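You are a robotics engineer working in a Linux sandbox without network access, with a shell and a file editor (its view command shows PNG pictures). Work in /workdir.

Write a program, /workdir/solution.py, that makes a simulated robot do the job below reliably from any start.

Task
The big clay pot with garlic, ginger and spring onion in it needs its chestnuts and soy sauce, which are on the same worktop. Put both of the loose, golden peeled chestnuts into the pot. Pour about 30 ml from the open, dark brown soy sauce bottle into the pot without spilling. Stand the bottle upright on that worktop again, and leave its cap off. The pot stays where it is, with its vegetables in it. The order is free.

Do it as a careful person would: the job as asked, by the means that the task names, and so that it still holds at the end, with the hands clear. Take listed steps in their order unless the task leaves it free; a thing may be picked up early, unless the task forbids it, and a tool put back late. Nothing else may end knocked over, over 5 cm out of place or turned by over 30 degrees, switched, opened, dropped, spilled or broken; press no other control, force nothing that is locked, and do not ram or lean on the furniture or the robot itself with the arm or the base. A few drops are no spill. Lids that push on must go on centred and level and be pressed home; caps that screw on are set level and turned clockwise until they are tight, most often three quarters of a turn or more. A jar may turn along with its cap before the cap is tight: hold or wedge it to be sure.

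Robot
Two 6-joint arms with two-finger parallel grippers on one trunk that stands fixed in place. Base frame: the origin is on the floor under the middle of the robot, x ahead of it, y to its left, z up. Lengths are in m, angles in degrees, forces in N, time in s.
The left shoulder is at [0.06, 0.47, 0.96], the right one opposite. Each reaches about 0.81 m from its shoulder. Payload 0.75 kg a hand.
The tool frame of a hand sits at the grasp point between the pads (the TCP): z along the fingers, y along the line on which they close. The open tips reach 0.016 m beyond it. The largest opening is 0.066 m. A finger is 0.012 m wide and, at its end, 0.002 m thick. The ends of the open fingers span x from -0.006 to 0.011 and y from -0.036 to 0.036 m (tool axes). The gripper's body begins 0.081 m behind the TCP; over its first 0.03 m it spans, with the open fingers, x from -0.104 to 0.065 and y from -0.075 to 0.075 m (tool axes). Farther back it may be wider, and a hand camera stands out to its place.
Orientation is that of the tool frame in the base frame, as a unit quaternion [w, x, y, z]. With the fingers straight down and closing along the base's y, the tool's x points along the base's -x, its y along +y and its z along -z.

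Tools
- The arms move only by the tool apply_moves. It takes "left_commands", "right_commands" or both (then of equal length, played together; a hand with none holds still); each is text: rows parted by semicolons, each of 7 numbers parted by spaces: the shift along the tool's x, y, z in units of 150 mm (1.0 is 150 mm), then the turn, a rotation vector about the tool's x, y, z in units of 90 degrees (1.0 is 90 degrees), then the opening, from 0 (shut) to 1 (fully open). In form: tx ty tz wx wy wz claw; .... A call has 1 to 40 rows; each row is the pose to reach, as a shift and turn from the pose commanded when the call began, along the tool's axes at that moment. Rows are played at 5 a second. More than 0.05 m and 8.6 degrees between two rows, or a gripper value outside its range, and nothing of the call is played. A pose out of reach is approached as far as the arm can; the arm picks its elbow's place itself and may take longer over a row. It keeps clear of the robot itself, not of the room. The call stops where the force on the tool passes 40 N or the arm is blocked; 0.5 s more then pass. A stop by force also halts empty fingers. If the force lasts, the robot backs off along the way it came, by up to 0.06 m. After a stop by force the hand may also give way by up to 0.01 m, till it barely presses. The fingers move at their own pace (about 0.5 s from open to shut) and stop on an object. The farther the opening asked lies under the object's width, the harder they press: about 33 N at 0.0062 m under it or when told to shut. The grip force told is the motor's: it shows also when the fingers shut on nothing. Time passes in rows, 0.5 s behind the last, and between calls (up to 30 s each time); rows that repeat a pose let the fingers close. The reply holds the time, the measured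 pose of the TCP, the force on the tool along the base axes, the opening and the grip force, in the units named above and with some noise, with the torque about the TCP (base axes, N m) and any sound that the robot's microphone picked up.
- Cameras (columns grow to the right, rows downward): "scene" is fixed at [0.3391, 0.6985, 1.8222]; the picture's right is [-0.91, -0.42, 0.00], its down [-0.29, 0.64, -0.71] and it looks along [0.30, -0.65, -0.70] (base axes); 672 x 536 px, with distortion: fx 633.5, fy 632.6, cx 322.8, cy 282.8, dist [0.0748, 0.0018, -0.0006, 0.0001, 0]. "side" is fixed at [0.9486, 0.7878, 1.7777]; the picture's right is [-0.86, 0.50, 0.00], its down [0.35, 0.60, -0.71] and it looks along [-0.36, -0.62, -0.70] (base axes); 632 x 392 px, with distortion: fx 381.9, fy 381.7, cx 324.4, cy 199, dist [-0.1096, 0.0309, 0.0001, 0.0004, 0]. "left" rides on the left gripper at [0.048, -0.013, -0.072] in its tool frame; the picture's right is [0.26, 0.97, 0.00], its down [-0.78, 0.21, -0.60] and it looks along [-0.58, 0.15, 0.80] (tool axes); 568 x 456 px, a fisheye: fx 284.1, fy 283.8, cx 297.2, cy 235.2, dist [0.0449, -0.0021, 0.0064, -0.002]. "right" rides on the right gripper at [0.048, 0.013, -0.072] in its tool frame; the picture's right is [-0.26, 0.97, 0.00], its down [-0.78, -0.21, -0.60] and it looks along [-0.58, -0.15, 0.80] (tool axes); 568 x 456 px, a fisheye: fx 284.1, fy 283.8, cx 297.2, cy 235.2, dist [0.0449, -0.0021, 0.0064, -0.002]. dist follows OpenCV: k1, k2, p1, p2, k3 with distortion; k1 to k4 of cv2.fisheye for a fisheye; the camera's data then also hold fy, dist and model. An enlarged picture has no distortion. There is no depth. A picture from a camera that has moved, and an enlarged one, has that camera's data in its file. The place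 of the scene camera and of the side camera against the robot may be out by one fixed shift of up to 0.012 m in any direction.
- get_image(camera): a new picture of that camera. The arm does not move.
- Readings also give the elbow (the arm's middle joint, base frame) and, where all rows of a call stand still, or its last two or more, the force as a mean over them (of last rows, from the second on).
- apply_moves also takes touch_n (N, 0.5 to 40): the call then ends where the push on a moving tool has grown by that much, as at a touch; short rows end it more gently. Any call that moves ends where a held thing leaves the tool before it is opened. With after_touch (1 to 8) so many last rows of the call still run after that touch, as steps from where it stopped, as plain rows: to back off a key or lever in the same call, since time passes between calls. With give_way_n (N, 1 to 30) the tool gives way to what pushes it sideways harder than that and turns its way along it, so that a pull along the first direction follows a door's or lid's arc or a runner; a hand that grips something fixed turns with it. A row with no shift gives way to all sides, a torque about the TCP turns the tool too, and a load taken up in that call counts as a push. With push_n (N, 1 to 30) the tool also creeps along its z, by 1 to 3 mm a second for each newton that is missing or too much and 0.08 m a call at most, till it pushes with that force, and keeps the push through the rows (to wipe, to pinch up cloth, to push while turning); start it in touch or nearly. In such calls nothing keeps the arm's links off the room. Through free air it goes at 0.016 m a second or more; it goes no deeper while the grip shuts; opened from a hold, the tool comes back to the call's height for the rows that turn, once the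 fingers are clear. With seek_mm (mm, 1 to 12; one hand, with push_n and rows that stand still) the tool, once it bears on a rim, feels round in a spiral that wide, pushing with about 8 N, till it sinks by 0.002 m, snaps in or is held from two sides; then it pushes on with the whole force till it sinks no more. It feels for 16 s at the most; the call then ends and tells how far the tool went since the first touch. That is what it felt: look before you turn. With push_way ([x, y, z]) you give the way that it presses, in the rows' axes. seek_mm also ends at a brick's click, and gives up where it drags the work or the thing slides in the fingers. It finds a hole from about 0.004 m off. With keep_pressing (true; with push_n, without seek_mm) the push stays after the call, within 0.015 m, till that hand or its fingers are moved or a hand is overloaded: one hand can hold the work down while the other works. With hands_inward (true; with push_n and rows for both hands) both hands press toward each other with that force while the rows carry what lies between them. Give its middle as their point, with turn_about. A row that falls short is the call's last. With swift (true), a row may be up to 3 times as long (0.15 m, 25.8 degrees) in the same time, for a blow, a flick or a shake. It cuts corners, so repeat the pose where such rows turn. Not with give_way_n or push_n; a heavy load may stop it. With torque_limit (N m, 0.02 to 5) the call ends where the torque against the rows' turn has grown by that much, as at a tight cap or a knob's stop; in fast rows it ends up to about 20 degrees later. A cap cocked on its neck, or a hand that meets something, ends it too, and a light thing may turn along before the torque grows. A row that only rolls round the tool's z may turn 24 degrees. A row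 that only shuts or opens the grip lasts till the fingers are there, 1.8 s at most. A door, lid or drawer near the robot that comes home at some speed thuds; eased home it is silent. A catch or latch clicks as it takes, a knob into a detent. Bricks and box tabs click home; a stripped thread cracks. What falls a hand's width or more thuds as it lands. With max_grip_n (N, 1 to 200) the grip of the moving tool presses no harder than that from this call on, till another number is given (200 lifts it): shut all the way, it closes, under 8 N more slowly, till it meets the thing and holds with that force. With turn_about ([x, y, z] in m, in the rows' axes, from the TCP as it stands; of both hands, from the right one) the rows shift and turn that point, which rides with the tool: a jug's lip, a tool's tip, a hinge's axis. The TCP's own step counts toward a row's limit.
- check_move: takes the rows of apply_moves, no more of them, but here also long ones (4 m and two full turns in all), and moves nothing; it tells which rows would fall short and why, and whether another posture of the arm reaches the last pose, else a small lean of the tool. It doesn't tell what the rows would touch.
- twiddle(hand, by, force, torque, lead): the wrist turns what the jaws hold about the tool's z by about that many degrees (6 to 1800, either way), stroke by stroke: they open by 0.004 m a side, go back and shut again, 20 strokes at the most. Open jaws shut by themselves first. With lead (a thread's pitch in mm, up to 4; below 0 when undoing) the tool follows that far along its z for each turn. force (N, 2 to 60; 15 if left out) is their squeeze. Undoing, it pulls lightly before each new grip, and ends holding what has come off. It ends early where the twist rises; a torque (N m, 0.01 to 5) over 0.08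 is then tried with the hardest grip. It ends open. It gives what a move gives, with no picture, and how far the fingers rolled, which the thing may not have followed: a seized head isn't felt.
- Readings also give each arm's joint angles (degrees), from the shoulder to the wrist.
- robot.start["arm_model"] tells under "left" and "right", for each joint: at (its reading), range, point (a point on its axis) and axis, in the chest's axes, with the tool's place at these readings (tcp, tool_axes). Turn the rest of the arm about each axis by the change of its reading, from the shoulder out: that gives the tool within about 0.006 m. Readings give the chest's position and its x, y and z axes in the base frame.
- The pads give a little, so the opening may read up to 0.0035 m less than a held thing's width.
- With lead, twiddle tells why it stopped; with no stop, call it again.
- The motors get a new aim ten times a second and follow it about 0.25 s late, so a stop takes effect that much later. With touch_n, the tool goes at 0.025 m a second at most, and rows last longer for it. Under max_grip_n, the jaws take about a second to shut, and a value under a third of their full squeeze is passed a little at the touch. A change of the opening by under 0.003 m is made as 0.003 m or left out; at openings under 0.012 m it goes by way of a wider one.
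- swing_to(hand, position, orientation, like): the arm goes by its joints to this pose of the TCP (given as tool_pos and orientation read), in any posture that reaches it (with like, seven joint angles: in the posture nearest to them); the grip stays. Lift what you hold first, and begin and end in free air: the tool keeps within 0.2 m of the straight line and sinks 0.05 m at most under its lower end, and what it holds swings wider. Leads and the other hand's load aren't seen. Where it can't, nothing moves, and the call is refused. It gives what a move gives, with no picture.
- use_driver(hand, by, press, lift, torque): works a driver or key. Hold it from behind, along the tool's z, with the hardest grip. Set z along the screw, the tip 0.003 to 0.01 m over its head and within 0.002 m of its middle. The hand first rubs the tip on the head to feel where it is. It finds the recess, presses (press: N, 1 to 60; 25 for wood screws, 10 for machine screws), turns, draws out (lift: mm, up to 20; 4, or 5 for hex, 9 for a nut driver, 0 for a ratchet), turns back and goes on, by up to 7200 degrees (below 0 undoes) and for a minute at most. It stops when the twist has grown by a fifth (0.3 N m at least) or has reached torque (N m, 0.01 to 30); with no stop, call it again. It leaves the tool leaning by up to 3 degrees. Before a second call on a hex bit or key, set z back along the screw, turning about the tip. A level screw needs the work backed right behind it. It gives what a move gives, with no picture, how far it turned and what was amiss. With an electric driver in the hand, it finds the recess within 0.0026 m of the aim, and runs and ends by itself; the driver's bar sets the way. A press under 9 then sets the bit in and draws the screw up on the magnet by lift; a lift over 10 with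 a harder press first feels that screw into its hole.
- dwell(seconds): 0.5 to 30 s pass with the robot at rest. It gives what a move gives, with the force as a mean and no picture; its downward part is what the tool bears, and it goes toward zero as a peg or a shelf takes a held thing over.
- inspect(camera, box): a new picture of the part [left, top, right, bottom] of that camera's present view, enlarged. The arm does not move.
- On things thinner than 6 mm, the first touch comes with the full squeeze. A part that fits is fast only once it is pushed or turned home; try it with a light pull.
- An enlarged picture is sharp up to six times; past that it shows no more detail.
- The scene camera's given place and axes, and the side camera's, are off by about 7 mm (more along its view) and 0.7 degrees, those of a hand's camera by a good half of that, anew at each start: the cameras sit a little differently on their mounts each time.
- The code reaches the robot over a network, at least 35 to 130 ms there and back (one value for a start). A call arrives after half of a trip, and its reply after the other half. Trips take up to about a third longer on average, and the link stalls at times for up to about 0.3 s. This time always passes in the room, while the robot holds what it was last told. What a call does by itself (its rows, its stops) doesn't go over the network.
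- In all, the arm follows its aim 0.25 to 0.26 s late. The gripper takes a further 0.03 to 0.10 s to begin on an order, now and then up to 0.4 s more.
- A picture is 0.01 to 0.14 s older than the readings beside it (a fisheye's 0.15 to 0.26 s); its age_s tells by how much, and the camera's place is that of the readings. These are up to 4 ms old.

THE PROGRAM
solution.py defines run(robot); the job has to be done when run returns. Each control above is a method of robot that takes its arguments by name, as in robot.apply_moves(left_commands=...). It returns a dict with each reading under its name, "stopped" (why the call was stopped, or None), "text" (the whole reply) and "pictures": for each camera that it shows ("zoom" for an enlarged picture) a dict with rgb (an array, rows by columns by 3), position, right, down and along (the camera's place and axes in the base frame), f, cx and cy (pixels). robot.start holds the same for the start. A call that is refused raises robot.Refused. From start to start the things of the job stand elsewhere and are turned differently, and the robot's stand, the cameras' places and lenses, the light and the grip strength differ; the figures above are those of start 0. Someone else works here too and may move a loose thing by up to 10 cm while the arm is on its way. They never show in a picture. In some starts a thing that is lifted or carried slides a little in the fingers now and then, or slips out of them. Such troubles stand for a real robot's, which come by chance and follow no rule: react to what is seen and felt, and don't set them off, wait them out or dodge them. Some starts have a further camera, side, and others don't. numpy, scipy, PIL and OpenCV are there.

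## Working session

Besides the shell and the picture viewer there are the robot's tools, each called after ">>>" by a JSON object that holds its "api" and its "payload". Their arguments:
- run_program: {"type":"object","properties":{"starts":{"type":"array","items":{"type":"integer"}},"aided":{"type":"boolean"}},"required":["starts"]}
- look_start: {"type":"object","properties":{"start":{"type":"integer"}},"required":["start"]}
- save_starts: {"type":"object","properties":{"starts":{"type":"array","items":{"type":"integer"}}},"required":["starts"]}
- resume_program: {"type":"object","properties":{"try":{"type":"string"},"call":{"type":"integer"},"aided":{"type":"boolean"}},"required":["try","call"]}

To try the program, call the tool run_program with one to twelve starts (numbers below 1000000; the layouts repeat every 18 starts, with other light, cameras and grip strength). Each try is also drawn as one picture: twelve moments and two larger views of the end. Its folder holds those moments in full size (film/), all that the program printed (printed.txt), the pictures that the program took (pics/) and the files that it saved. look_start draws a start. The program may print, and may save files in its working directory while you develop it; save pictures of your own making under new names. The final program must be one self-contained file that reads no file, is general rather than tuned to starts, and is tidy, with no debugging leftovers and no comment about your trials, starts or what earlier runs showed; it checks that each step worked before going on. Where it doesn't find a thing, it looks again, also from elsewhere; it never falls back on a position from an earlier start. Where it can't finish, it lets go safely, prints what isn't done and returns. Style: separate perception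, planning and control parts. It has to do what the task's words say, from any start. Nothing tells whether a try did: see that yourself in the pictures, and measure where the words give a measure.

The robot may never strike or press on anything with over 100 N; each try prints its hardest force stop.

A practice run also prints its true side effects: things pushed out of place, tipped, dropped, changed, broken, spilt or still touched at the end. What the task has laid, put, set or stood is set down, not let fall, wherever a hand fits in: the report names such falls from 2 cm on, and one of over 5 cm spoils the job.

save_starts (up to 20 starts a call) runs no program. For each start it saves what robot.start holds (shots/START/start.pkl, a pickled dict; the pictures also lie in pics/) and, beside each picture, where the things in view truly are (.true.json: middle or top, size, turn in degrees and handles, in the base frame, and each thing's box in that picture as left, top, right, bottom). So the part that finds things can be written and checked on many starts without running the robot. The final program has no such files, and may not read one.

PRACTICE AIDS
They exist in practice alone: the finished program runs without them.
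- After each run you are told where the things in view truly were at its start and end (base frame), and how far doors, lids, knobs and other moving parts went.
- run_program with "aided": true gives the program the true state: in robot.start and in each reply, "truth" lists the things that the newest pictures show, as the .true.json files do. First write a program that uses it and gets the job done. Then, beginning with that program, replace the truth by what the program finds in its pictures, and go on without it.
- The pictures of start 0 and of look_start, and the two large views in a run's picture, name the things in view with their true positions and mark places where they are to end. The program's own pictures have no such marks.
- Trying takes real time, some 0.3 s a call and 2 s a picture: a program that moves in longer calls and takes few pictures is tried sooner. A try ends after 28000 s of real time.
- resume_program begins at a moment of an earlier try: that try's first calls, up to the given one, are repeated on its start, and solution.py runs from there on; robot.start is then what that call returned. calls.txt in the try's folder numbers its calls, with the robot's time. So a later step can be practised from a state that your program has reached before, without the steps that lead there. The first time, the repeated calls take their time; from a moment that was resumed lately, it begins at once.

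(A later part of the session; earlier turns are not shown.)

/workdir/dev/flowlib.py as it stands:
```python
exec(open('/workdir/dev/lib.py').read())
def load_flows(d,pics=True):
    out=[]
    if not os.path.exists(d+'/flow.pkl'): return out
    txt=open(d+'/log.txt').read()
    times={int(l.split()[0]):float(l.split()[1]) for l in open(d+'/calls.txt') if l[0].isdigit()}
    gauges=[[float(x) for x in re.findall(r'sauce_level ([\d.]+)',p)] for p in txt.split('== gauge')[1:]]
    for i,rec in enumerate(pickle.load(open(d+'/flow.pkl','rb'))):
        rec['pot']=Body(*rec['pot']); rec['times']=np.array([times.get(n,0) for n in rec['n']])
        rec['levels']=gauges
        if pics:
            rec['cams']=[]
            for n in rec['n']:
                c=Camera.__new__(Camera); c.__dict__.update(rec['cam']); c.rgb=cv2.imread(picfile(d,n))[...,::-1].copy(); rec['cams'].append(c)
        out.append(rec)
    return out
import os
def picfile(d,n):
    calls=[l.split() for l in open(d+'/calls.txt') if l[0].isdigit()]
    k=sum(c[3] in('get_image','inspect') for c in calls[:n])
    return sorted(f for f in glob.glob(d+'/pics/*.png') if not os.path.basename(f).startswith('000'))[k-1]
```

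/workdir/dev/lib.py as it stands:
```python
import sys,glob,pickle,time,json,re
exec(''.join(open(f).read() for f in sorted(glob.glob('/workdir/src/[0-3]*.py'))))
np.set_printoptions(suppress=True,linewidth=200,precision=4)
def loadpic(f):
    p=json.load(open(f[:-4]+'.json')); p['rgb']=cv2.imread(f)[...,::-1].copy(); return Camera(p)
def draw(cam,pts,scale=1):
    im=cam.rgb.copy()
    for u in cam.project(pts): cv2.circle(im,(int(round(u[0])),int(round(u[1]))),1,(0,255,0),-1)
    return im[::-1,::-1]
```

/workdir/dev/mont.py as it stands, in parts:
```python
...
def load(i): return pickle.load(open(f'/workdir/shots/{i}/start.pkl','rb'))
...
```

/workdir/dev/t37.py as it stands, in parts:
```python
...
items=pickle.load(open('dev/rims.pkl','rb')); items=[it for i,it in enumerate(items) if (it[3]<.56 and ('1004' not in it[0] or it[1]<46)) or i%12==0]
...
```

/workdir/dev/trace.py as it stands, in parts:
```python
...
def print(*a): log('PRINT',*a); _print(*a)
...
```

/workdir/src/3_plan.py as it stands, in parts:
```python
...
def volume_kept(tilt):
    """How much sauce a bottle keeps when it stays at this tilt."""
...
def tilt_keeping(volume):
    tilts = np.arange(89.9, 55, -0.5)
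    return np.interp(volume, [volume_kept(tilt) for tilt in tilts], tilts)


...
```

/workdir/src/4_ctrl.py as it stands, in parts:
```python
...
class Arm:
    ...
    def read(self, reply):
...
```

```bash
cd /workdir && cat > dev/t48.py <<'E'
exec(open('/workdir/dev/lib.py').read())
D=[pickle.load(open(f,'rb')) for f in sorted(glob.glob('dev/drops/*.pkl'))]
def local(r,lo=-50,hi=50):
    s=r['s']; b=np.clip(((s+60)/4).astype(int),0,30); h=np.bincount(b,minlength=31)*r['pixel']**2/4
    return (1/np.maximum(h[b],25))*((s>lo)&(s<hi))
def meanw(r):
    ok=abs(r['s'])<40; return ok/(ok.sum()*r['pixel']**2/80)
def series(r,w,classes=(0.17,0.65,2)):
    return np.array([np.histogram(p,classes,weights=w[i])[0] for i,p,c in r['F']])*r['pixel']**2
def total(r,q):
    t=r['t']; P=((q[1:]+q[:-1])/2*np.diff(t)[:,None]).sum(0)
    return P+q[t>t[-1]-1].mean(0)*0.6
y=np.array([r['V0']-r['V1'] for r in D])
if __name__=='__main__':
  for r in D:
    w=local(r,-60,60); I=np.concatenate([f[0] for f in r['F']]); s=r['s'][I]; h=1/w[I]
    print(r['d'],r['i'],'true %.1f'%(r['V0']-r['V1']),'s',np.percentile(s,[5,25,50,75,95]).round(0) if len(s) else '','h %.0f z %.0f'%(np.median(h),np.median(r['z'][I])) if len(s) else '','old %.1f local %.1f'%(total(r,series(r,meanw(r)))@[1.46,4.6],total(r,series(r,local(r)))@[1.46,4.6]),'dist %.3f dt %.2f T %.1f'%(r['dist'],np.median(np.diff(r['t'])),r['t'][-1]-r['t'][0]),total(r,series(r,local(r))).round(1))
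E
python3 dev/t48.py
```

```text
017_start114 0 true 30.1 s [-8. -1.  3.  8. 13.] h 51 z 98 old 27.4 local 27.7 dist 0.374 dt 0.10 T 34.4 [6.6 3.9]
017_start117 0 true 20.7 s [-20.  -5.   1.   7.  28.] h 51 z 100 old 35.2 local 36.0 dist 0.376 dt 0.20 T 39.1 [7.3 5.5]
017_start120 0 true 28.2 s [-14.  -6.   0.   7.  24.] h 52 z 95 old 31.6 local 32.3 dist 0.367 dt 0.10 T 39.0 [15.1  2.2]
017_start123 0 true 17.7 s [-18.  -8.  -3.   1.  10.] h 49 z 103 old 20.9 local 20.2 dist 0.369 dt 0.20 T 29.6 [5.5 2.6]
018_start111 0 true 30.1 s [-12.  -5.   0.   7.  19.] h 52 z 96 old 27.2 local 27.8 dist 0.361 dt 0.10 T 34.5 [11.9  2.3]
018_start114 0 true 35.2 s [-18.  -3.   2.   7.  23.] h 51 z 102 old 33.7 local 34.6 dist 0.372 dt 0.10 T 40.3 [13.   3.4]
018_start117 0 true 47.6 s [-34.   5.  13.  22.  37.] h 49 z 98 old 50.7 local 54.9 dist 0.380 dt 0.20 T 42.2 [25.2  3.9]
018_start123 0 true 29.5 s [-26. -10.  -4.   3.  15.] h 49 z 99 old 34.3 local 33.6 dist 0.374 dt 0.10 T 36.6 [10.4  4. ]
019_start126 0 true 24.2 s [-15.  -7.  -2.   4.  29.] h 50 z 100 old 24.4 local 24.7 dist 0.357 dt 0.10 T 38.3 [11.3  1.8]
019_start126 1 true 7.0 s [-17. -10.  -5.   0.   7.] h 51 z 96 old 6.7 local 6.6 dist 0.359 dt 0.10 T 21.4 [3.4 0.4]
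019_start127 0 true 35.4 s [-16.  -4.   4.  12.  27.] h 51 z 96 old 34.0 local 35.3 dist 0.371 dt 0.20 T 34.5 [13.7  3.3]
019_start128 0 true 23.6 s [-9. -2.  5. 12. 23.] h 48 z 98 old 24.8 local 25.1 dist 0.371 dt 0.10 T 30.8 [12.2  1.6]
019_start128 1 true 3.8 s [-8. -3.  2.  6. 13.] h 49 z 96 old 4.2 local 4.3 dist 0.372 dt 0.10 T 20.4 [2.8 0. ]
019_start133 0 true 24.4 s [-12.  -4.  -1.   3.  11.] h 51 z 101 old 27.1 local 27.2 dist 0.364 dt 0.10 T 36.3 [6.7 3.8]
019_start133 1 true 0.0 s [-57. -27.  30.  30.  31.] h 41 z 89 old 0.1 local 0.1 dist 0.373 dt 0.10 T 11.3 [0.1 0. ]
019_start133 2 true 7.2 s [-19.  -7.  -2.   5.  17.] h 52 z 94 old 6.5 local 6.5 dist 0.375 dt 0.10 T 22.7 [1.8 0.8]
025_start1001 0 true 28.7 s [-10.  -1.   5.  13.  25.] h 48 z 97 old 31.3 local 31.6 dist 0.379 dt 0.10 T 23.1 [12.7  2.8]
025_start1002 0 true 38.1 s [-42.  -5.   1.   8.  27.] h 51 z 98 old 34.3 local 34.9 dist 0.369 dt 0.20 T 30.0 [12.8  3.5]
025_start1003 0 true 40.3 s [-12.  -4.   1.   8.  20.] h 49 z 95 old 32.5 local 32.7 dist 0.374 dt 0.10 T 27.8 [11.9  3.3]
025_start1004 0 true 31.2 s [-9. -1.  5. 13. 27.] h 49 z 97 old 36.0 local 36.9 dist 0.375 dt 0.20 T 25.6 [13.7  3.7]
026_start1005 0 true 29.9 s [-15.   1.   6.  14.  30.] h 48 z 97 old 31.8 local 32.9 dist 0.369 dt 0.10 T 28.3 [14.2  2.6]
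026_start1006 0 true 29.1 s [-14.  -0.   7.  16.  32.] h 50 z 100 old 31.6 local 33.2 dist 0.374 dt 0.20 T 27.1 [13.2  3. ]
026_start1007 0 true 28.5 s [-9.  1.  6. 14. 27.] h 49 z 98 old 30.7 local 31.4 dist 0.368 dt 0.10 T 29.2 [13.2  2.6]
026_start1008 0 true 29.7 s [-12.  -2.   3.   7.  20.] h 49 z 97 old 30.2 local 30.7 dist 0.372 dt 0.10 T 26.3 [8.5 4. ]
026_start1009 0 true 24.7 s [-12.  -3.   2.   8.  24.] h 52 z 96 old 29.6 local 30.0 dist 0.374 dt 0.10 T 23.6 [10.5  3.2]
026_start1009 1 true 9.1 s [-12.  -6.  -2.   3.  24.] h 54 z 96 old 9.6 local 9.8 dist 0.372 dt 0.10 T 18.3 [4.4 0.8]
026_start1010 0 true 26.8 s [-14.  -4.   1.   8.  24.] h 49 z 97 old 27.7 local 28.1 dist 0.378 dt 0.20 T 26.0 [11.2  2.6]
026_start1011 0 true 30.8 s [-7.  3.  7. 13. 25.] h 53 z 95 old 35.8 local 39.1 dist 0.367 dt 0.10 T 28.1 [15.3  3.6]
026_start1022 0 true 27.2 s [-8.  5. 11. 19. 38.] h 44 z 97 old 30.4 local 33.7 dist 0.375 dt 0.10 T 22.8 [10.3  4.1]
029_start2024 0 true 35.4 s [-4.  3.  8. 15. 27.] h 53 z 96 old 26.1 local 27.9 dist 0.377 dt 0.10 T 22.4 [8.2 3.5]
029_start2035 0 true 24.7 s [-12.  -4.   1.   9.  19.] h 50 z 97 old 27.8 local 28.0 dist 0.377 dt 0.10 T 26.3 [12.1  2.2]
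029_start2037 0 true 35.2 s [-7.  2.  5.  9. 21.] h 55 z 96 old 29.5 local 31.1 dist 0.369 dt 0.10 T 30.6 [7.9 4.2]
029_start2042 0 true 31.4 s [-2.  4. 11. 18. 33.] h 54 z 97 old 28.5 local 31.0 dist 0.372 dt 0.20 T 22.4 [8.2 4.1]
029_start2055 0 true 32.5 s [-4.  5. 11. 20. 31.] h 54 z 97 old 29.6 local 32.0 dist 0.365 dt 0.10 T 28.0 [12.   3.1]
029_start2073 0 true 31.8 s [-4.  2.  6. 13. 23.] h 54 z 96 old 26.8 local 28.7 dist 0.366 dt 0.10 T 26.2 [7.7 3.8]
```

```bash
cd /workdir && cat > dev/t49.py <<'E'
exec(open('/workdir/dev/t48.py').read().split("if __name__")[0])
D=[r for r in D if r['V0']-r['V1']>12]; y=np.array([r['V0']-r['V1'] for r in D]); names=[r['d'][9:] for r in D]
new=np.array([r['d'][:3]>='025' for r in D])
def loo(A,y,w=None):
    e=[]
    for i in range(len(y)):
        k=np.arange(len(y))!=i; x=np.linalg.lstsq(A[k],y[k],rcond=None)[0]; e.append(A[i]@x-y[i])
    return np.array(e),np.linalg.lstsq(A,y,rcond=None)[0]
def rep(n,A):
    e,x=loo(A,y); print('%-28s'%n,x.round(2),'rms %.2f new %.2f mad %.2f'%(np.sqrt((e**2).mean()),np.sqrt((e[new]**2).mean()),np.median(abs(e))*1.48)); return e
if __name__=='__main__':
  ok=np.array([n not in('117',) for n in names]); D=[r for r,o in zip(D,ok) if o]; y=y[ok]; new=new[ok]; names=[n for n,o in zip(names,ok) if o]
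  print(names); 
  for n,wf in (('mean',meanw),('local',local),('local -30..45',lambda r:local(r,-30,45)),('local -20..35',lambda r:local(r,-20,35))):
    for cl in ((.17,2),(.17,.65,2),(.17,.3,.65,2),(.17,.3,.65,.85,2),(.25,.75,2),(.3,.5,2)):
        rep(n+str(cl),np.array([total(r,series(r,wf(r),cl)) for r in D]))
  A=np.array([total(r,series(r,local(r))) for r in D]); print(rep('x',A).round(1))
  for r in D[-8:]: print(r['d'],[(round(t-r['t'][0],1),round(T-tilt_keeping(r['V0']),2)) for t,T in r['moves']][-9:],'last frame %.1f'%(r['t'][-1]-r['t'][0]))
  print([round((volume_kept(tilt_keeping(v))-volume_kept(tilt_keeping(v)+2))/2,1) for v in (130,145,160,175,190)])
E
python3 dev/t49.py
```

```text
['114', '120', '123', '111', '114', '123', '126', '127', '128', '133', '1001', '1002', '1003', '1004', '1005', '1006', '1007', '1008', '1009', '1010', '1011', '1022', '2024', '2035', '2037', '2042', '2055', '2073']
mean(0.17, 2)                [2.12] rms 5.71 new 6.37 mad 6.37
mean(0.17, 0.65, 2)          [1.17 5.56] rms 3.95 new 4.23 mad 4.27
mean(0.17, 0.3, 0.65, 2)     [1.59 1.09 5.49] rms 4.02 new 4.47 mad 3.85
mean(0.17, 0.3, 0.65, 0.85, 2) [1.53 1.11 3.89 6.03] rms 4.22 new 4.66 mad 4.69
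mean(0.25, 0.75, 2)          [1.19 6.47] rms 4.04 new 4.39 mad 4.43
mean(0.3, 0.5, 2)            [2.1  2.93] rms 7.74 new 7.83 mad 7.72
local(0.17, 2)               [2.05] rms 5.60 new 6.23 mad 6.40
local(0.17, 0.65, 2)         [1.15 5.33] rms 3.88 new 4.35 mad 3.38
local(0.17, 0.3, 0.65, 2)    [1.54 1.07 5.26] rms 3.98 new 4.60 mad 2.64
local(0.17, 0.3, 0.65, 0.85, 2) [1.44 1.1  2.87 6.1 ] rms 4.09 new 4.67 mad 3.12
local(0.25, 0.75, 2)         [1.15 6.34] rms 3.91 new 4.36 mad 3.40
local(0.3, 0.5, 2)           [2.09 2.77] rms 7.74 new 7.91 mad 6.75
local -30..45(0.17, 2)       [2.08] rms 5.53 new 6.12 mad 6.43
local -30..45(0.17, 0.65, 2) [1.17 5.33] rms 3.80 new 4.24 mad 3.73
local -30..45(0.17, 0.3, 0.65, 2) [1.6  1.09 5.27] rms 3.87 new 4.46 mad 2.74
local -30..45(0.17, 0.3, 0.65, 0.85, 2) [1.5  1.11 3.21 5.98] rms 3.99 new 4.55 mad 3.41
local -30..45(0.25, 0.75, 2) [1.17 6.3 ] rms 3.86 new 4.30 mad 3.40
local -30..45(0.3, 0.5, 2)   [2.1  2.77] rms 7.74 new 7.91 mad 6.89
local -20..35(0.17, 2)       [2.11] rms 5.42 new 5.97 mad 6.14
local -20..35(0.17, 0.65, 2) [1.21 5.36] rms 3.63 new 3.97 mad 3.55
local -20..35(0.17, 0.3, 0.65, 2) [1.65 1.12 5.31] rms 3.67 new 4.19 mad 3.14
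local -20..35(0.17, 0.3, 0.65, 0.85, 2) [1.58 1.14 3.65 5.86] rms 3.81 new 4.33 mad 3.97
local -20..35(0.25, 0.75, 2) [1.22 6.28] rms 3.71 new 4.07 mad 3.26
local -20..35(0.3, 0.5, 2)   [2.13 2.83] rms 7.60 new 7.68 mad 7.17
x                            [1.15 5.33] rms 3.88 new 4.35 mad 3.38
[-1.9  1.3  2.8 -4.6 -2.2  4.2 -1.9 -2.  -1.3  3.9  1.2 -4.8 -9.1  4.4  0.6  2.4  0.9  1.4  4.6 -0.3  6.7  6.7 -7.9  1.3 -3.9  0.1 -1.9 -3.1]
026_start1011 [(np.float64(10.8), np.float64(1.19)), (np.float64(12.6), np.float64(1.85)), (np.float64(14.3), np.float64(2.0)), (np.float64(16.2), np.float64(2.77)), (np.float64(20.9), np.float64(3.08)), (np.float64(22.8), np.float64(3.5)), (np.float64(26.0), np.float64(4.1)), (np.float64(27.9), np.float64(4.64)), (np.float64(29.2), np.float64(-2.51))] last frame 28.1
026_start1022 [(np.float64(5.4), np.float64(-0.34)), (np.float64(7.1), np.float64(-0.04)), (np.float64(8.8), np.float64(0.12)), (np.float64(10.5), np.float64(1.04)), (np.float64(12.3), np.float64(1.27)), (np.float64(15.3), np.float64(1.97)), (np.float64(19.1), np.float64(2.18)), (np.float64(21.0), np.float64(2.86)), (np.float64(23.6), np.float64(-3.98))] last frame 22.8
029_start2024 [(np.float64(6.6), np.float64(-0.04)), (np.float64(8.4), np.float64(0.72)), (np.float64(10.2), np.float64(1.37)), (np.float64(12.4), np.float64(1.73)), (np.float64(15.3), np.float64(2.06)), (np.float64(18.0), np.float64(2.78)), (np.float64(20.6), np.float64(2.78)), (np.float64(22.4), np.float64(3.49)), (np.float64(23.4), np.float64(-3.78))] last frame 22.4
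029_start2035 [(np.float64(7.3), np.float64(-0.66)), (np.float64(9.1), np.float64(-0.11)), (np.float64(10.9), np.float64(0.53)), (np.float64(12.8), np.float64(0.77)), (np.float64(17.4), np.float64(1.02)), (np.float64(19.2), np.float64(1.75)), (np.float64(21.9), np.float64(2.41)), (np.float64(25.6), np.float64(2.48)), (np.float64(27.2), np.float64(-4.47))] last frame 26.3
029_start2037 [(np.float64(11.4), np.float64(0.97)), (np.float64(13.1), np.float64(1.77)), (np.float64(14.9), np.float64(2.28)), (np.float64(16.7), np.float64(3.07)), (np.float64(19.3), np.float64(3.07)), (np.float64(22.4), np.float64(3.53)), (np.float64(24.1), np.float64(4.28)), (np.float64(28.2), np.float64(4.77)), (np.float64(31.5), np.float64(-2.53))] last frame 30.6
029_start2042 [(np.float64(5.5), np.float64(-0.22)), (np.float64(7.3), np.float64(0.25)), (np.float64(9.1), np.float64(0.81)), (np.float64(10.9), np.float64(1.41)), (np.float64(13.1), np.float64(1.41)), (np.float64(14.9), np.float64(2.31)), (np.float64(18.6), np.float64(2.81)), (np.float64(22.3), np.float64(3.45)), (np.float64(23.3), np.float64(-3.88))] last frame 22.4
029_start2055 [(np.float64(10.8), np.float64(1.22)), (np.float64(12.6), np.float64(1.68)), (np.float64(14.4), np.float64(2.21)), (np.float64(16.2), np.float64(2.83)), (np.float64(18.5), np.float64(3.28)), (np.float64(22.0), np.float64(3.97)), (np.float64(26.1), np.float64(3.97)), (np.float64(28.0), np.float64(4.65)), (np.float64(28.8), np.float64(-2.4))] last frame 28.0
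029_start2073 [(np.float64(8.5), np.float64(1.03)), (np.float64(10.5), np.float64(1.35)), (np.float64(12.2), np.float64(1.53)), (np.float64(14.0), np.float64(2.53)), (np.float64(17.0), np.float64(2.63)), (np.float64(18.8), np.float64(3.61)), (np.float64(23.5), np.float64(3.75)), (np.float64(25.5), np.float64(4.64)), (np.float64(27.1), np.float64(-3.36))] last frame 26.2
[np.float64(14.7), np.float64(14.8), np.float64(14.7), np.float64(14.5), np.float64(14.2)]
```

```bash
cd /workdir && sed -i 's/F=F,s=/F=F,window=W.window,s=/' dev/t47.py && (python3 dev/t47.py 017 018 019 > /tmp/a.txt 2>&1 &  python3 dev/t47.py 025 026 029 > /tmp/b.txt 2>&1; wait); cat > dev/t50.py <<'E'
exec(open('/workdir/dev/t49.py').read().split("if __name__")[0])
ok=np.array([n not in('117',) for n in names]); D=[r for r,o in zip(D,ok) if o]; y=y[ok]; new=new[ok]; names=[n for n,o in zip(names,ok) if o]
def feats(r):
    w=local(r,-25,40); flat=np.flatnonzero(r['window']); out=[]; px=r['pixel']
    for i,p,c in r['F']:
        dark=p>.65; f=np.zeros(8)
        f[0]=w[i[~dark]].sum()*px**2; f[1]=w[i[dark]].sum()*px**2; f[4]=(w[i]*c*~dark).sum()*px**2
        for cls,(a,b) in ((dark,(2,3)),(~dark,(5,6))):
          if cls.any():
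            m=np.zeros(r['window'].shape,np.uint8); m.flat[flat[i[cls]]]=1; dt=cv2.distanceTransform(m,cv2.DIST_L2,5).flat[flat[i[cls]]]
            f[a]=(w[i[cls]]*(dt-.4)*px).sum()*px**2
            n,lab,st,_=cv2.connectedComponentsWithStats(m); f[b]=(w[i[cls]]/st[lab.flat[flat[i[cls]]],4]*(st[lab.flat[flat[i[cls]]],4]*px**2>1.5)).sum()
        out.append(f)
    return np.array(out)
for r in D: r['Q']=feats(r)
pickle.dump([{k:v for k,v in r.items() if k not in('F','s','z','window')} for r in D],open('dev/Q.pkl','wb'))
A=np.array([total(r,r['Q']) for r in D]); lab='faintA darkA darkT darkN faintC faintT faintN'.split()
import itertools
res=[]
for n in (1,2,3):
  for c in itertools.combinations(range(7),n):
    e,x=loo(A[:,c],y); res.append((np.sqrt((e**2).mean()),[lab[k] for k in c],x.round(2)))
for r in sorted(res,key=lambda r:r[0])[:14]: print(r)
E
python3 dev/t50.py
```

```text
Traceback (most recent call last):
  File "/workdir/dev/t50.py", line 1, in <module>
    exec(open('/workdir/dev/t49.py').read().split("if __name__")[0])
    ~~~~^^^^^^^^^^^^^^^^^^^^^^^^^^^^^^^^^^^^^^^^^^^^^^^^^^^^^^^^^^^^
  File "<string>", line 1
    exec(open('/workdir/dev/t48.py').read().split("
                                                  ^
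SyntaxError: unterminated string literal (detected at line 1)
```

```bash
cd /workdir && sed -i '1s/split("if __name__")/split("\\nif __name__")/' dev/t49.py dev/t50.py && python3 dev/t50.py
```

```text
(np.float64(3.568977125381573), ['darkA', 'faintC', 'faintN'], array([ 5.36, -2.62, 21.77]))
(np.float64(3.578561372083601), ['darkT', 'faintC', 'faintN'], array([ 8.22, -3.28, 24.34]))
(np.float64(3.651508628812843), ['faintA', 'darkA', 'faintC'], array([ 1.76,  5.71, -2.24]))
(np.float64(3.7043928566275897), ['darkA', 'faintN'], array([ 5.08, 13.82]))
(np.float64(3.7491591400890383), ['faintA', 'darkA'], array([1.18, 5.34]))
(np.float64(3.7734436229653037), ['darkA', 'darkT', 'faintN'], array([ 4.89,  0.3 , 13.83]))
(np.float64(3.7958354137442605), ['faintA', 'darkA', 'faintN'], array([0.47, 5.13, 8.54]))
(np.float64(3.8152564804545546), ['faintA', 'darkA', 'darkT'], array([ 1.19,  7.87, -3.99]))
(np.float64(3.8647774565197426), ['darkA', 'darkN', 'faintN'], array([ 5.25, -3.41, 13.97]))
(np.float64(3.8760407605256684), ['darkT', 'faintN'], array([ 7.56, 14.63]))
(np.float64(3.8982388708638305), ['faintA', 'darkA', 'darkN'], array([1.15, 4.89, 8.64]))
(np.float64(3.962190442776471), ['darkT', 'darkN', 'faintN'], array([ 5.75, 25.12, 13.16]))
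(np.float64(4.06621797547449), ['faintA', 'darkT', 'faintN'], array([-0.15,  7.55, 16.31]))
(np.float64(4.102777041990806), ['faintA', 'darkT', 'faintC'], array([ 1.82,  8.56, -2.2 ]))
```

```bash
cd /workdir && cat mk.sh && wc -l src/*.py && ls dev | head -100
```

```text
#!/bin/sh
# mk.sh [extra files]: builds solution.py
cd /workdir; cat src/*.py "$@" > solution.py; python3 -m py_compile solution.py && rm -rf __pycache__
  107 src/0_geom.py
   63 src/1a_cam.py
  154 src/1b_fit.py
  250 src/1c_find.py
   85 src/2_kin.py
  227 src/3_plan.py
  219 src/4_ctrl.py
  449 src/5_job.py
 1554 total
Q.pkl
base.py
bfit.py
cat.py
dbg.py
drops
fakemove.py
feats.pkl
fits.pkl
flow.py
flowlib.py
flows_017.pkl
flows_025.pkl
h1.py
h2.py
h3.py
h4.py
h5.py
hop.py
hop2.py
hop3.py
hop4.py
l.sh
lg.py
lib.py
m0.png
m1.png
m2.png
mont.py
nopour.py
nut.py
ov.py
potcal.py
pours
pours.py
prof.pkl
prof.py
rims.pkl
s.py
sc.py
seqs.py
solution_026.py
src_013
src_027
t.py
t10.py
t11.py
t12.py
t13.py
t14.py
t15.py
t16.py
t17.py
t18.py
t19.py
t2.py
t20.py
t21.py
t22.py
t23.py
t24.py
t25.py
t26.py
t27.py
t28.py
t29.py
t3.py
t30.py
t31.py
t32.py
t33.py
t34.py
t35.py
t36.py
t37.py
t38.py
t39.py
t4.py
t40.py
t41.py
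t42.py
t43.py
t44.py
t45.py
t46.py
t47.py
t48.py
t49.py
t5.py
t50.py
t6.py
t7.py
t8.py
t9.py
tr.py
trace.py
v.png
v2.png
x1.py
x2.py
```

```bash
cd /workdir && cat src/0_geom.py src/1a_cam.py src/1b_fit.py
```

```text
"""Puts the two chestnuts into the clay pot and pours about 30 ml of soy sauce after them.

Lengths are in m, angles in degrees and volumes in ml.  The parts are geometry,
perception (pictures to places), planning (places to poses), control (poses to
moves) and the job, which ties them together and checks every step.
"""
import warnings
from collections import namedtuple

import cv2
import numpy as np
from scipy.optimize import least_squares
from scipy.spatial.transform import Rotation

# ======================================================================================
# Sizes of the things, and geometry
# ======================================================================================

UP = np.array([0.0, 0.0, 1.0])
WORKTOP = 0.91
FULL_OPENING = 0.066

RIM_RADIUS, RIM_HEIGHT = 0.145, 0.095      # where the pot's pale inside meets its dark lip
NUT_HEIGHT = 0.011                         # of a chestnut's middle over what it lies on
BOTTLE_HEIGHT = 0.188
BOTTLE_WALL = np.array([[0.027, 0.005], [0.0269, 0.109], [0.0256, 0.116],
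                        [0.0128, 0.1527], [0.0129, 0.186]])          # radius, height
LABEL_EDGES = (0.0293, 0.0873, 0.0984)
SAUCE_RADIUS = 0.0259


class Trouble(Exception):
    """A step did not work."""


def require(condition, complaint):
    if not condition:
        raise Trouble(complaint)


def unit(v):
    return v / np.linalg.norm(v, axis=-1, keepdims=True)


def turn(rotation_vector):
    return Rotation.from_rotvec(rotation_vector).as_matrix()


def turn_between(a, b):
    """The least rotation that takes direction a to direction b."""
    normal = np.cross(a, b)
    size = np.linalg.norm(normal) + 1e-12
    return turn(normal / size * np.arctan2(size, a @ b))


def angle_between(a, b):
    return np.degrees(np.arccos(np.clip(unit(a) @ unit(b), -1, 1)))


def across(axis, toward=(0.8, 0.6, 0.0)):
    """Two directions at right angles to an axis, the first as near to `toward` as may be."""
    first = unit(toward - (axis @ toward) * axis)
    return first, np.cross(axis, first)


def heading(yaw):
    return np.array([np.cos(np.radians(yaw)), np.sin(np.radians(yaw)), 0.0])


def bearing(v):
    return np.degrees(np.arctan2(v[1], v[0]))


def at_height(p, z):
    return np.array([p[0], p[1], z])


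def tool_axes(yaw, pitch, roll=0.0):
    """Axes of a tool that points toward `yaw`, `pitch` below level, camera underneath."""
    level = np.array([[0.0, 0.0, 1.0], [0.0, 1.0, 0.0], [-1.0, 0.0, 0.0]])
    return Rotation.from_euler("ZYX", [yaw, pitch, roll], degrees=True).as_matrix() @ level


class Pose(namedtuple("Pose", "p R")):
    """Place and axes of a tool."""

    def to_base(self, points):
        return self.p + np.asarray(points) @ self.R.T

    def to_tool(self, points):
        return (np.asarray(points) - self.p) @ self.R

    def shifted(self, shift):
        return Pose(self.p + shift, self.R)

    def backed(self, distance):
        return self.shifted(-distance * self.R[:, 2])


def pose_with(point, place, axes):
    """The pose with these axes that brings a point of the tool frame to a place."""
    return Pose(place - axes @ point, axes)


Body = namedtuple("Body", "foot axis")     # a round thing: middle of its foot, and its axis


# ======================================================================================
# Perception
# ======================================================================================

class Camera:
    """A picture with the lens and the place that it was taken from."""

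    def __init__(self, picture):
        self.rgb = np.asarray(picture["rgb"])
        self.size = np.array(self.rgb.shape[1::-1])
        self.position = np.array(picture["position"], float)
        axes = np.stack([picture["right"], picture["down"], picture["along"]], 1)
        self.axes = Rotation.from_matrix(axes).as_matrix()
        self.focal = np.array([picture["f"], picture.get("fy", picture["f"])], float)
        self.centre = np.array([picture["cx"], picture["cy"]], float)
        self.dist = np.array(picture.get("dist", np.zeros(5)), float)
        self.fisheye = picture.get("model") == "fisheye"

    def swing(self, pivot, rotation):
        self.position, self.axes = pivot + rotation @ (self.position - pivot), rotation @ self.axes

    def project(self, points):
        x, y, z = np.moveaxis((np.asarray(points, float) - self.position) @ self.axes, -1, 0)
        if self.fisheye:
            off = np.hypot(x, y) + 1e-12
            angle = np.minimum(np.arctan2(off, z), 1.6)
            scale = angle * np.polyval(np.r_[self.dist[::-1], 1], angle ** 2) / off
            x, y = x * scale, y * scale
        else:
            k1, k2, p1, p2, k3 = self.dist
            x, y = x / np.maximum(z, 1e-3), y / np.maximum(z, 1e-3)
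            r2 = np.minimum(x * x + y * y, 2.0)
            scale = 1 + r2 * (k1 + r2 * (k2 + r2 * k3))
            x, y = (x * scale + 2 * p1 * x * y + p2 * (r2 + 2 * x * x),
                    y * scale + 2 * p2 * x * y + p1 * (r2 + 2 * y * y))
        return np.stack([x, y], -1) * self.focal + self.centre

    def rays(self, pixels):
        lens = np.eye(3)
        lens[[0, 1], [0, 1]], lens[:2, 2] = self.focal, self.centre
        undistort = cv2.fisheye.undistortPoints if self.fisheye else cv2.undistortPoints
        flat = undistort(np.asarray(pixels, float).reshape(-1, 1, 2), lens, self.dist)[:, 0]
        return unit(np.c_[flat, np.ones(len(flat))] @ self.axes.T)

    def shows(self, pixels):
        return ((pixels > 2) & (pixels < self.size - 3)).all(-1)

    def box(self, points):
        pixels = self.project(points)
        low = np.clip(pixels.min(0), 0, self.size - 12)
        high = np.clip(pixels.max(0), low + 12, self.size)
        return [int(v) for v in (*low, *high)]


def sample(image, pixels):
    """The image's values between pixels; zero outside it."""
    flat = np.asarray(pixels, np.float32).reshape(-1, 2)
    sheet = np.pad(flat, ((0, -len(flat) % 1024), (0, 0))).reshape(-1, 1024, 2)
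    values = cv2.remap(image, sheet, None, cv2.INTER_LINEAR, borderMode=cv2.BORDER_CONSTANT)
    channels = image.shape[2:]
    return values.reshape((-1,) + channels)[:len(flat)].reshape(pixels.shape[:-1] + channels)


def log_colour(camera, blur):
    return cv2.GaussianBlur(np.log(camera.rgb.astype(np.float32) + 8), (0, 0), blur)


def gradients(image):
    return [cv2.Sobel(image, -1, dx, 1 - dx, ksize=1) / 2 for dx in (1, 0)]


def orange(camera):
    """From 0 to 1: how much a pixel has the colour of a chestnut or of the pot's inside."""
    colour = log_colour(camera, 0.8)
    warmth = colour[..., 0] - colour[..., 2]
    bright = colour[..., 0] - np.percentile(colour[..., 0], 97)
    return np.clip((warmth - 0.35) / 0.25, 0, 1) * np.clip((bright + 1.5) / 0.5, 0, 1)


REACHES = (14, 10, 8, 6, 4, 3, 2, 1.5, 1)  # pixels within which a fit seeks edges, round by round


class Edges:
    """Measures how well the points of an outline lie on edges that run their way."""

    FAIR = 0.05                            # the slope of log colour that counts as half an edge
    LEAST_IN_VIEW = 0.7

    def __init__(self, camera):
        self.camera = camera
        gx, gy = gradients(log_colour(camera, 1.2))
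        self.field = np.dstack([(gx * gx).sum(2), (gx * gy).sum(2), (gy * gy).sum(2)])

    def energy(self, pixels, normals):
        xx, xy, yy = np.moveaxis(sample(self.field, pixels), -1, 0)
        nx, ny = np.moveaxis(normals, -1, 0)
        along = xx * nx * nx + 2 * xy * nx * ny + yy * ny * ny
        return np.maximum(along - 4 * (xx + yy - along), 0)

    def lay(self, points, tangents):
        pixels = self.camera.project(points)
        way = unit(self.camera.project(points + tangents * 1e-4) - pixels + 1e-12)
        return pixels, np.stack([-way[..., 1], way[..., 0]], -1)

    def score(self, points, tangents):
        """From 0 to 1; a part of the outline may be out of view."""
        pixels, normals = self.lay(points, tangents)
        energy = self.energy(pixels, normals)
        in_view = np.maximum(self.camera.shows(pixels).mean(-1), self.LEAST_IN_VIEW)
        return (energy / (energy + self.FAIR ** 2)).mean(-1) / in_view

    def offsets(self, pixels, normals, reach):
        """How far along each normal the nearest edge lies, and how sure that is."""
        steps = np.arange(-int(2.5 * reach) - 2, int(2.5 * reach) + 2.5, 0.5)
        energy = self.energy(pixels[:, None] + normals[:, None] * steps[:, None], normals[:, None])
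        peak = (energy >= np.roll(energy, 1, 1)) & (energy > np.roll(energy, -1, 1))
        weight = peak * energy / (energy + self.FAIR ** 2) * np.exp(-(steps / reach) ** 2 / 2)
        total = weight.sum(1)
        return (weight * steps).sum(1) / (total + 1e-9), total / (total + 0.3)

    def fit(self, outline, spread, reaches):
        """The parameters, near zero by `spread`, that put outline(parameters) on the edges."""
        x, prior = np.zeros(len(spread)), np.diag(1 / np.array(spread) ** 2)
        for reach in np.repeat(reaches, 2):
            pixels, normals = self.lay(*outline(x))
            offset, weight = self.offsets(pixels, normals, reach)
            slope = np.stack([((self.camera.project(outline(x + dx)[0]) - pixels) * normals).sum(1)
                              for dx in np.eye(len(x)) * 1e-4], 1) / 1e-4
            weight = weight / (reach ** 2 + offset ** 2)
            x = x + np.linalg.solve(slope.T @ (slope * weight[:, None]) + prior,
                                    slope.T @ (weight * offset) - prior @ x)
        return x, self.score(*outline(x))

    def fit_body(self, shape, body, lean, reaches):
        """Shifts and leans a round body till its outline fits; returns it with its score."""
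        sideways = np.array(across(body.axis))

        def moved(x):
            axis = unit(body.axis + x[3:] @ sideways)
            return Body(body.foot + x[:3] + (body.axis - axis) * 0.09, axis)

        x, score = self.fit(lambda x: shape(moved(x), self.camera.position),
                            [0.02, 0.02, 0.02, lean, lean], reaches)
        return moved(x), score


class RimEdges(Edges):
    """Only edges that are light and orange on their inner side and dark on their outer side."""

    LEAST_IN_VIEW = 0.4

    def __init__(self, camera):
        self.camera, self.orange = camera, orange(camera)
        self.red = log_colour(camera, 1.2)[..., 0]
        self.field = np.dstack(gradients(self.red))

    def energy(self, pixels, normals):
        fall = np.maximum(-(sample(self.field, pixels) * normals).sum(-1), 0)
        inside = np.max([sample(self.orange, pixels - normals * d) for d in (2, 5, 9)], 0)
        light = np.min([sample(self.red, pixels - normals * d) for d in (2, 4)], 0)
        step = light - sample(self.red, pixels + normals * 3)
        return (fall * inside * np.clip((step - 0.15) / 0.3, 0, 1)) ** 2


def ring(body, radius, height, angles, eye):
    """Points and tangents of a circle round a body; angle 0 is the side that faces the eye."""
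    front, side = across(body.axis, eye - body.foot)
    cos, sin = np.cos(np.radians(angles))[:, None], np.sin(np.radians(angles))[:, None]
    return (body.foot + height * body.axis + radius * (cos * front + sin * side),
            cos * side - sin * front)


def pot_outline(pot, eye):
    return ring(pot, RIM_RADIUS, RIM_HEIGHT, np.arange(0, 360, 3), eye)


def bottle_outline(bottle, eye):
    front, side = across(bottle.axis, eye - bottle.foot)
    distance, height = (eye - bottle.foot) @ front, (eye - bottle.foot) @ bottle.axis
    parts = [ring(bottle, 0.0269, 0.0025, np.linspace(-70, 70, 24), eye),
             ring(bottle, 0.0158, 0.171, np.linspace(-90, 90, 12), eye),
             ring(bottle, 0.0132, BOTTLE_HEIGHT, np.arange(0, 360, 24), eye)]
    parts += [ring(bottle, 0.0276, z, np.linspace(-50, 50, 10), eye) for z in LABEL_EDGES]
    for low, high, count in zip(BOTTLE_WALL, BOTTLE_WALL[1:], (36, 3, 16, 12)):
        radius, z = np.linspace(low, high, 2 * count + 1)[1::2].T[..., None]
        taper = (high[0] - low[0]) / (high[1] - low[1])
        cos = np.clip((radius + taper * (height - z)) / distance, -1, 1)
        for sign in (-1, 1):
            out = cos * front + sign * np.sqrt(1 - cos ** 2) * side
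            parts.append((bottle.foot + radius * out + z * bottle.axis, out * taper + bottle.axis))
    return tuple(np.vstack(part) for part in zip(*parts))


def find_pot(camera, leans=(0,)):
    """The pot's place and score; `leans` are the errors of the camera's pitch to allow for."""
    edges, cell = RimEdges(camera), 0.006
    grid = np.stack(np.meshgrid(np.arange(0.2, 1.3, cell), np.arange(-0.8, 0.8, cell),
                                [WORKTOP + RIM_HEIGHT], indexing="ij"), -1)[:, :, 0]
    beyond = np.hypot(*np.mgrid[-29:30, -29:30]) * cell - RIM_RADIUS
    kernel = (abs(beyond + 0.012) < 0.011) - 1.0 * (abs(beyond - 0.014) < 0.011)
    found = []
    for lean in leans:
        tilt = turn(unit(np.cross(camera.axes[:, 2], UP)) * np.radians(lean))
        plane = camera.position + (grid - camera.position) @ tilt.T
        votes = cv2.filter2D(sample(edges.orange, camera.project(plane)), -1, kernel)
        centre = plane.reshape(-1, 3)[votes.argmax()]
        guess = Body(centre - tilt[:, 2] * RIM_HEIGHT, tilt[:, 2])
        lean_doubt = 0.06 if len(leans) > 1 else 0.005
        found.append(edges.fit_body(pot_outline, guess, lean_doubt, REACHES[2:]))
    return max(found, key=lambda item: item[1])


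def refind_pot(camera, pot):
    """The pot near where it is thought to be, with its score."""
    return RimEdges(camera).fit_body(pot_outline, pot, 0.02, REACHES)
```

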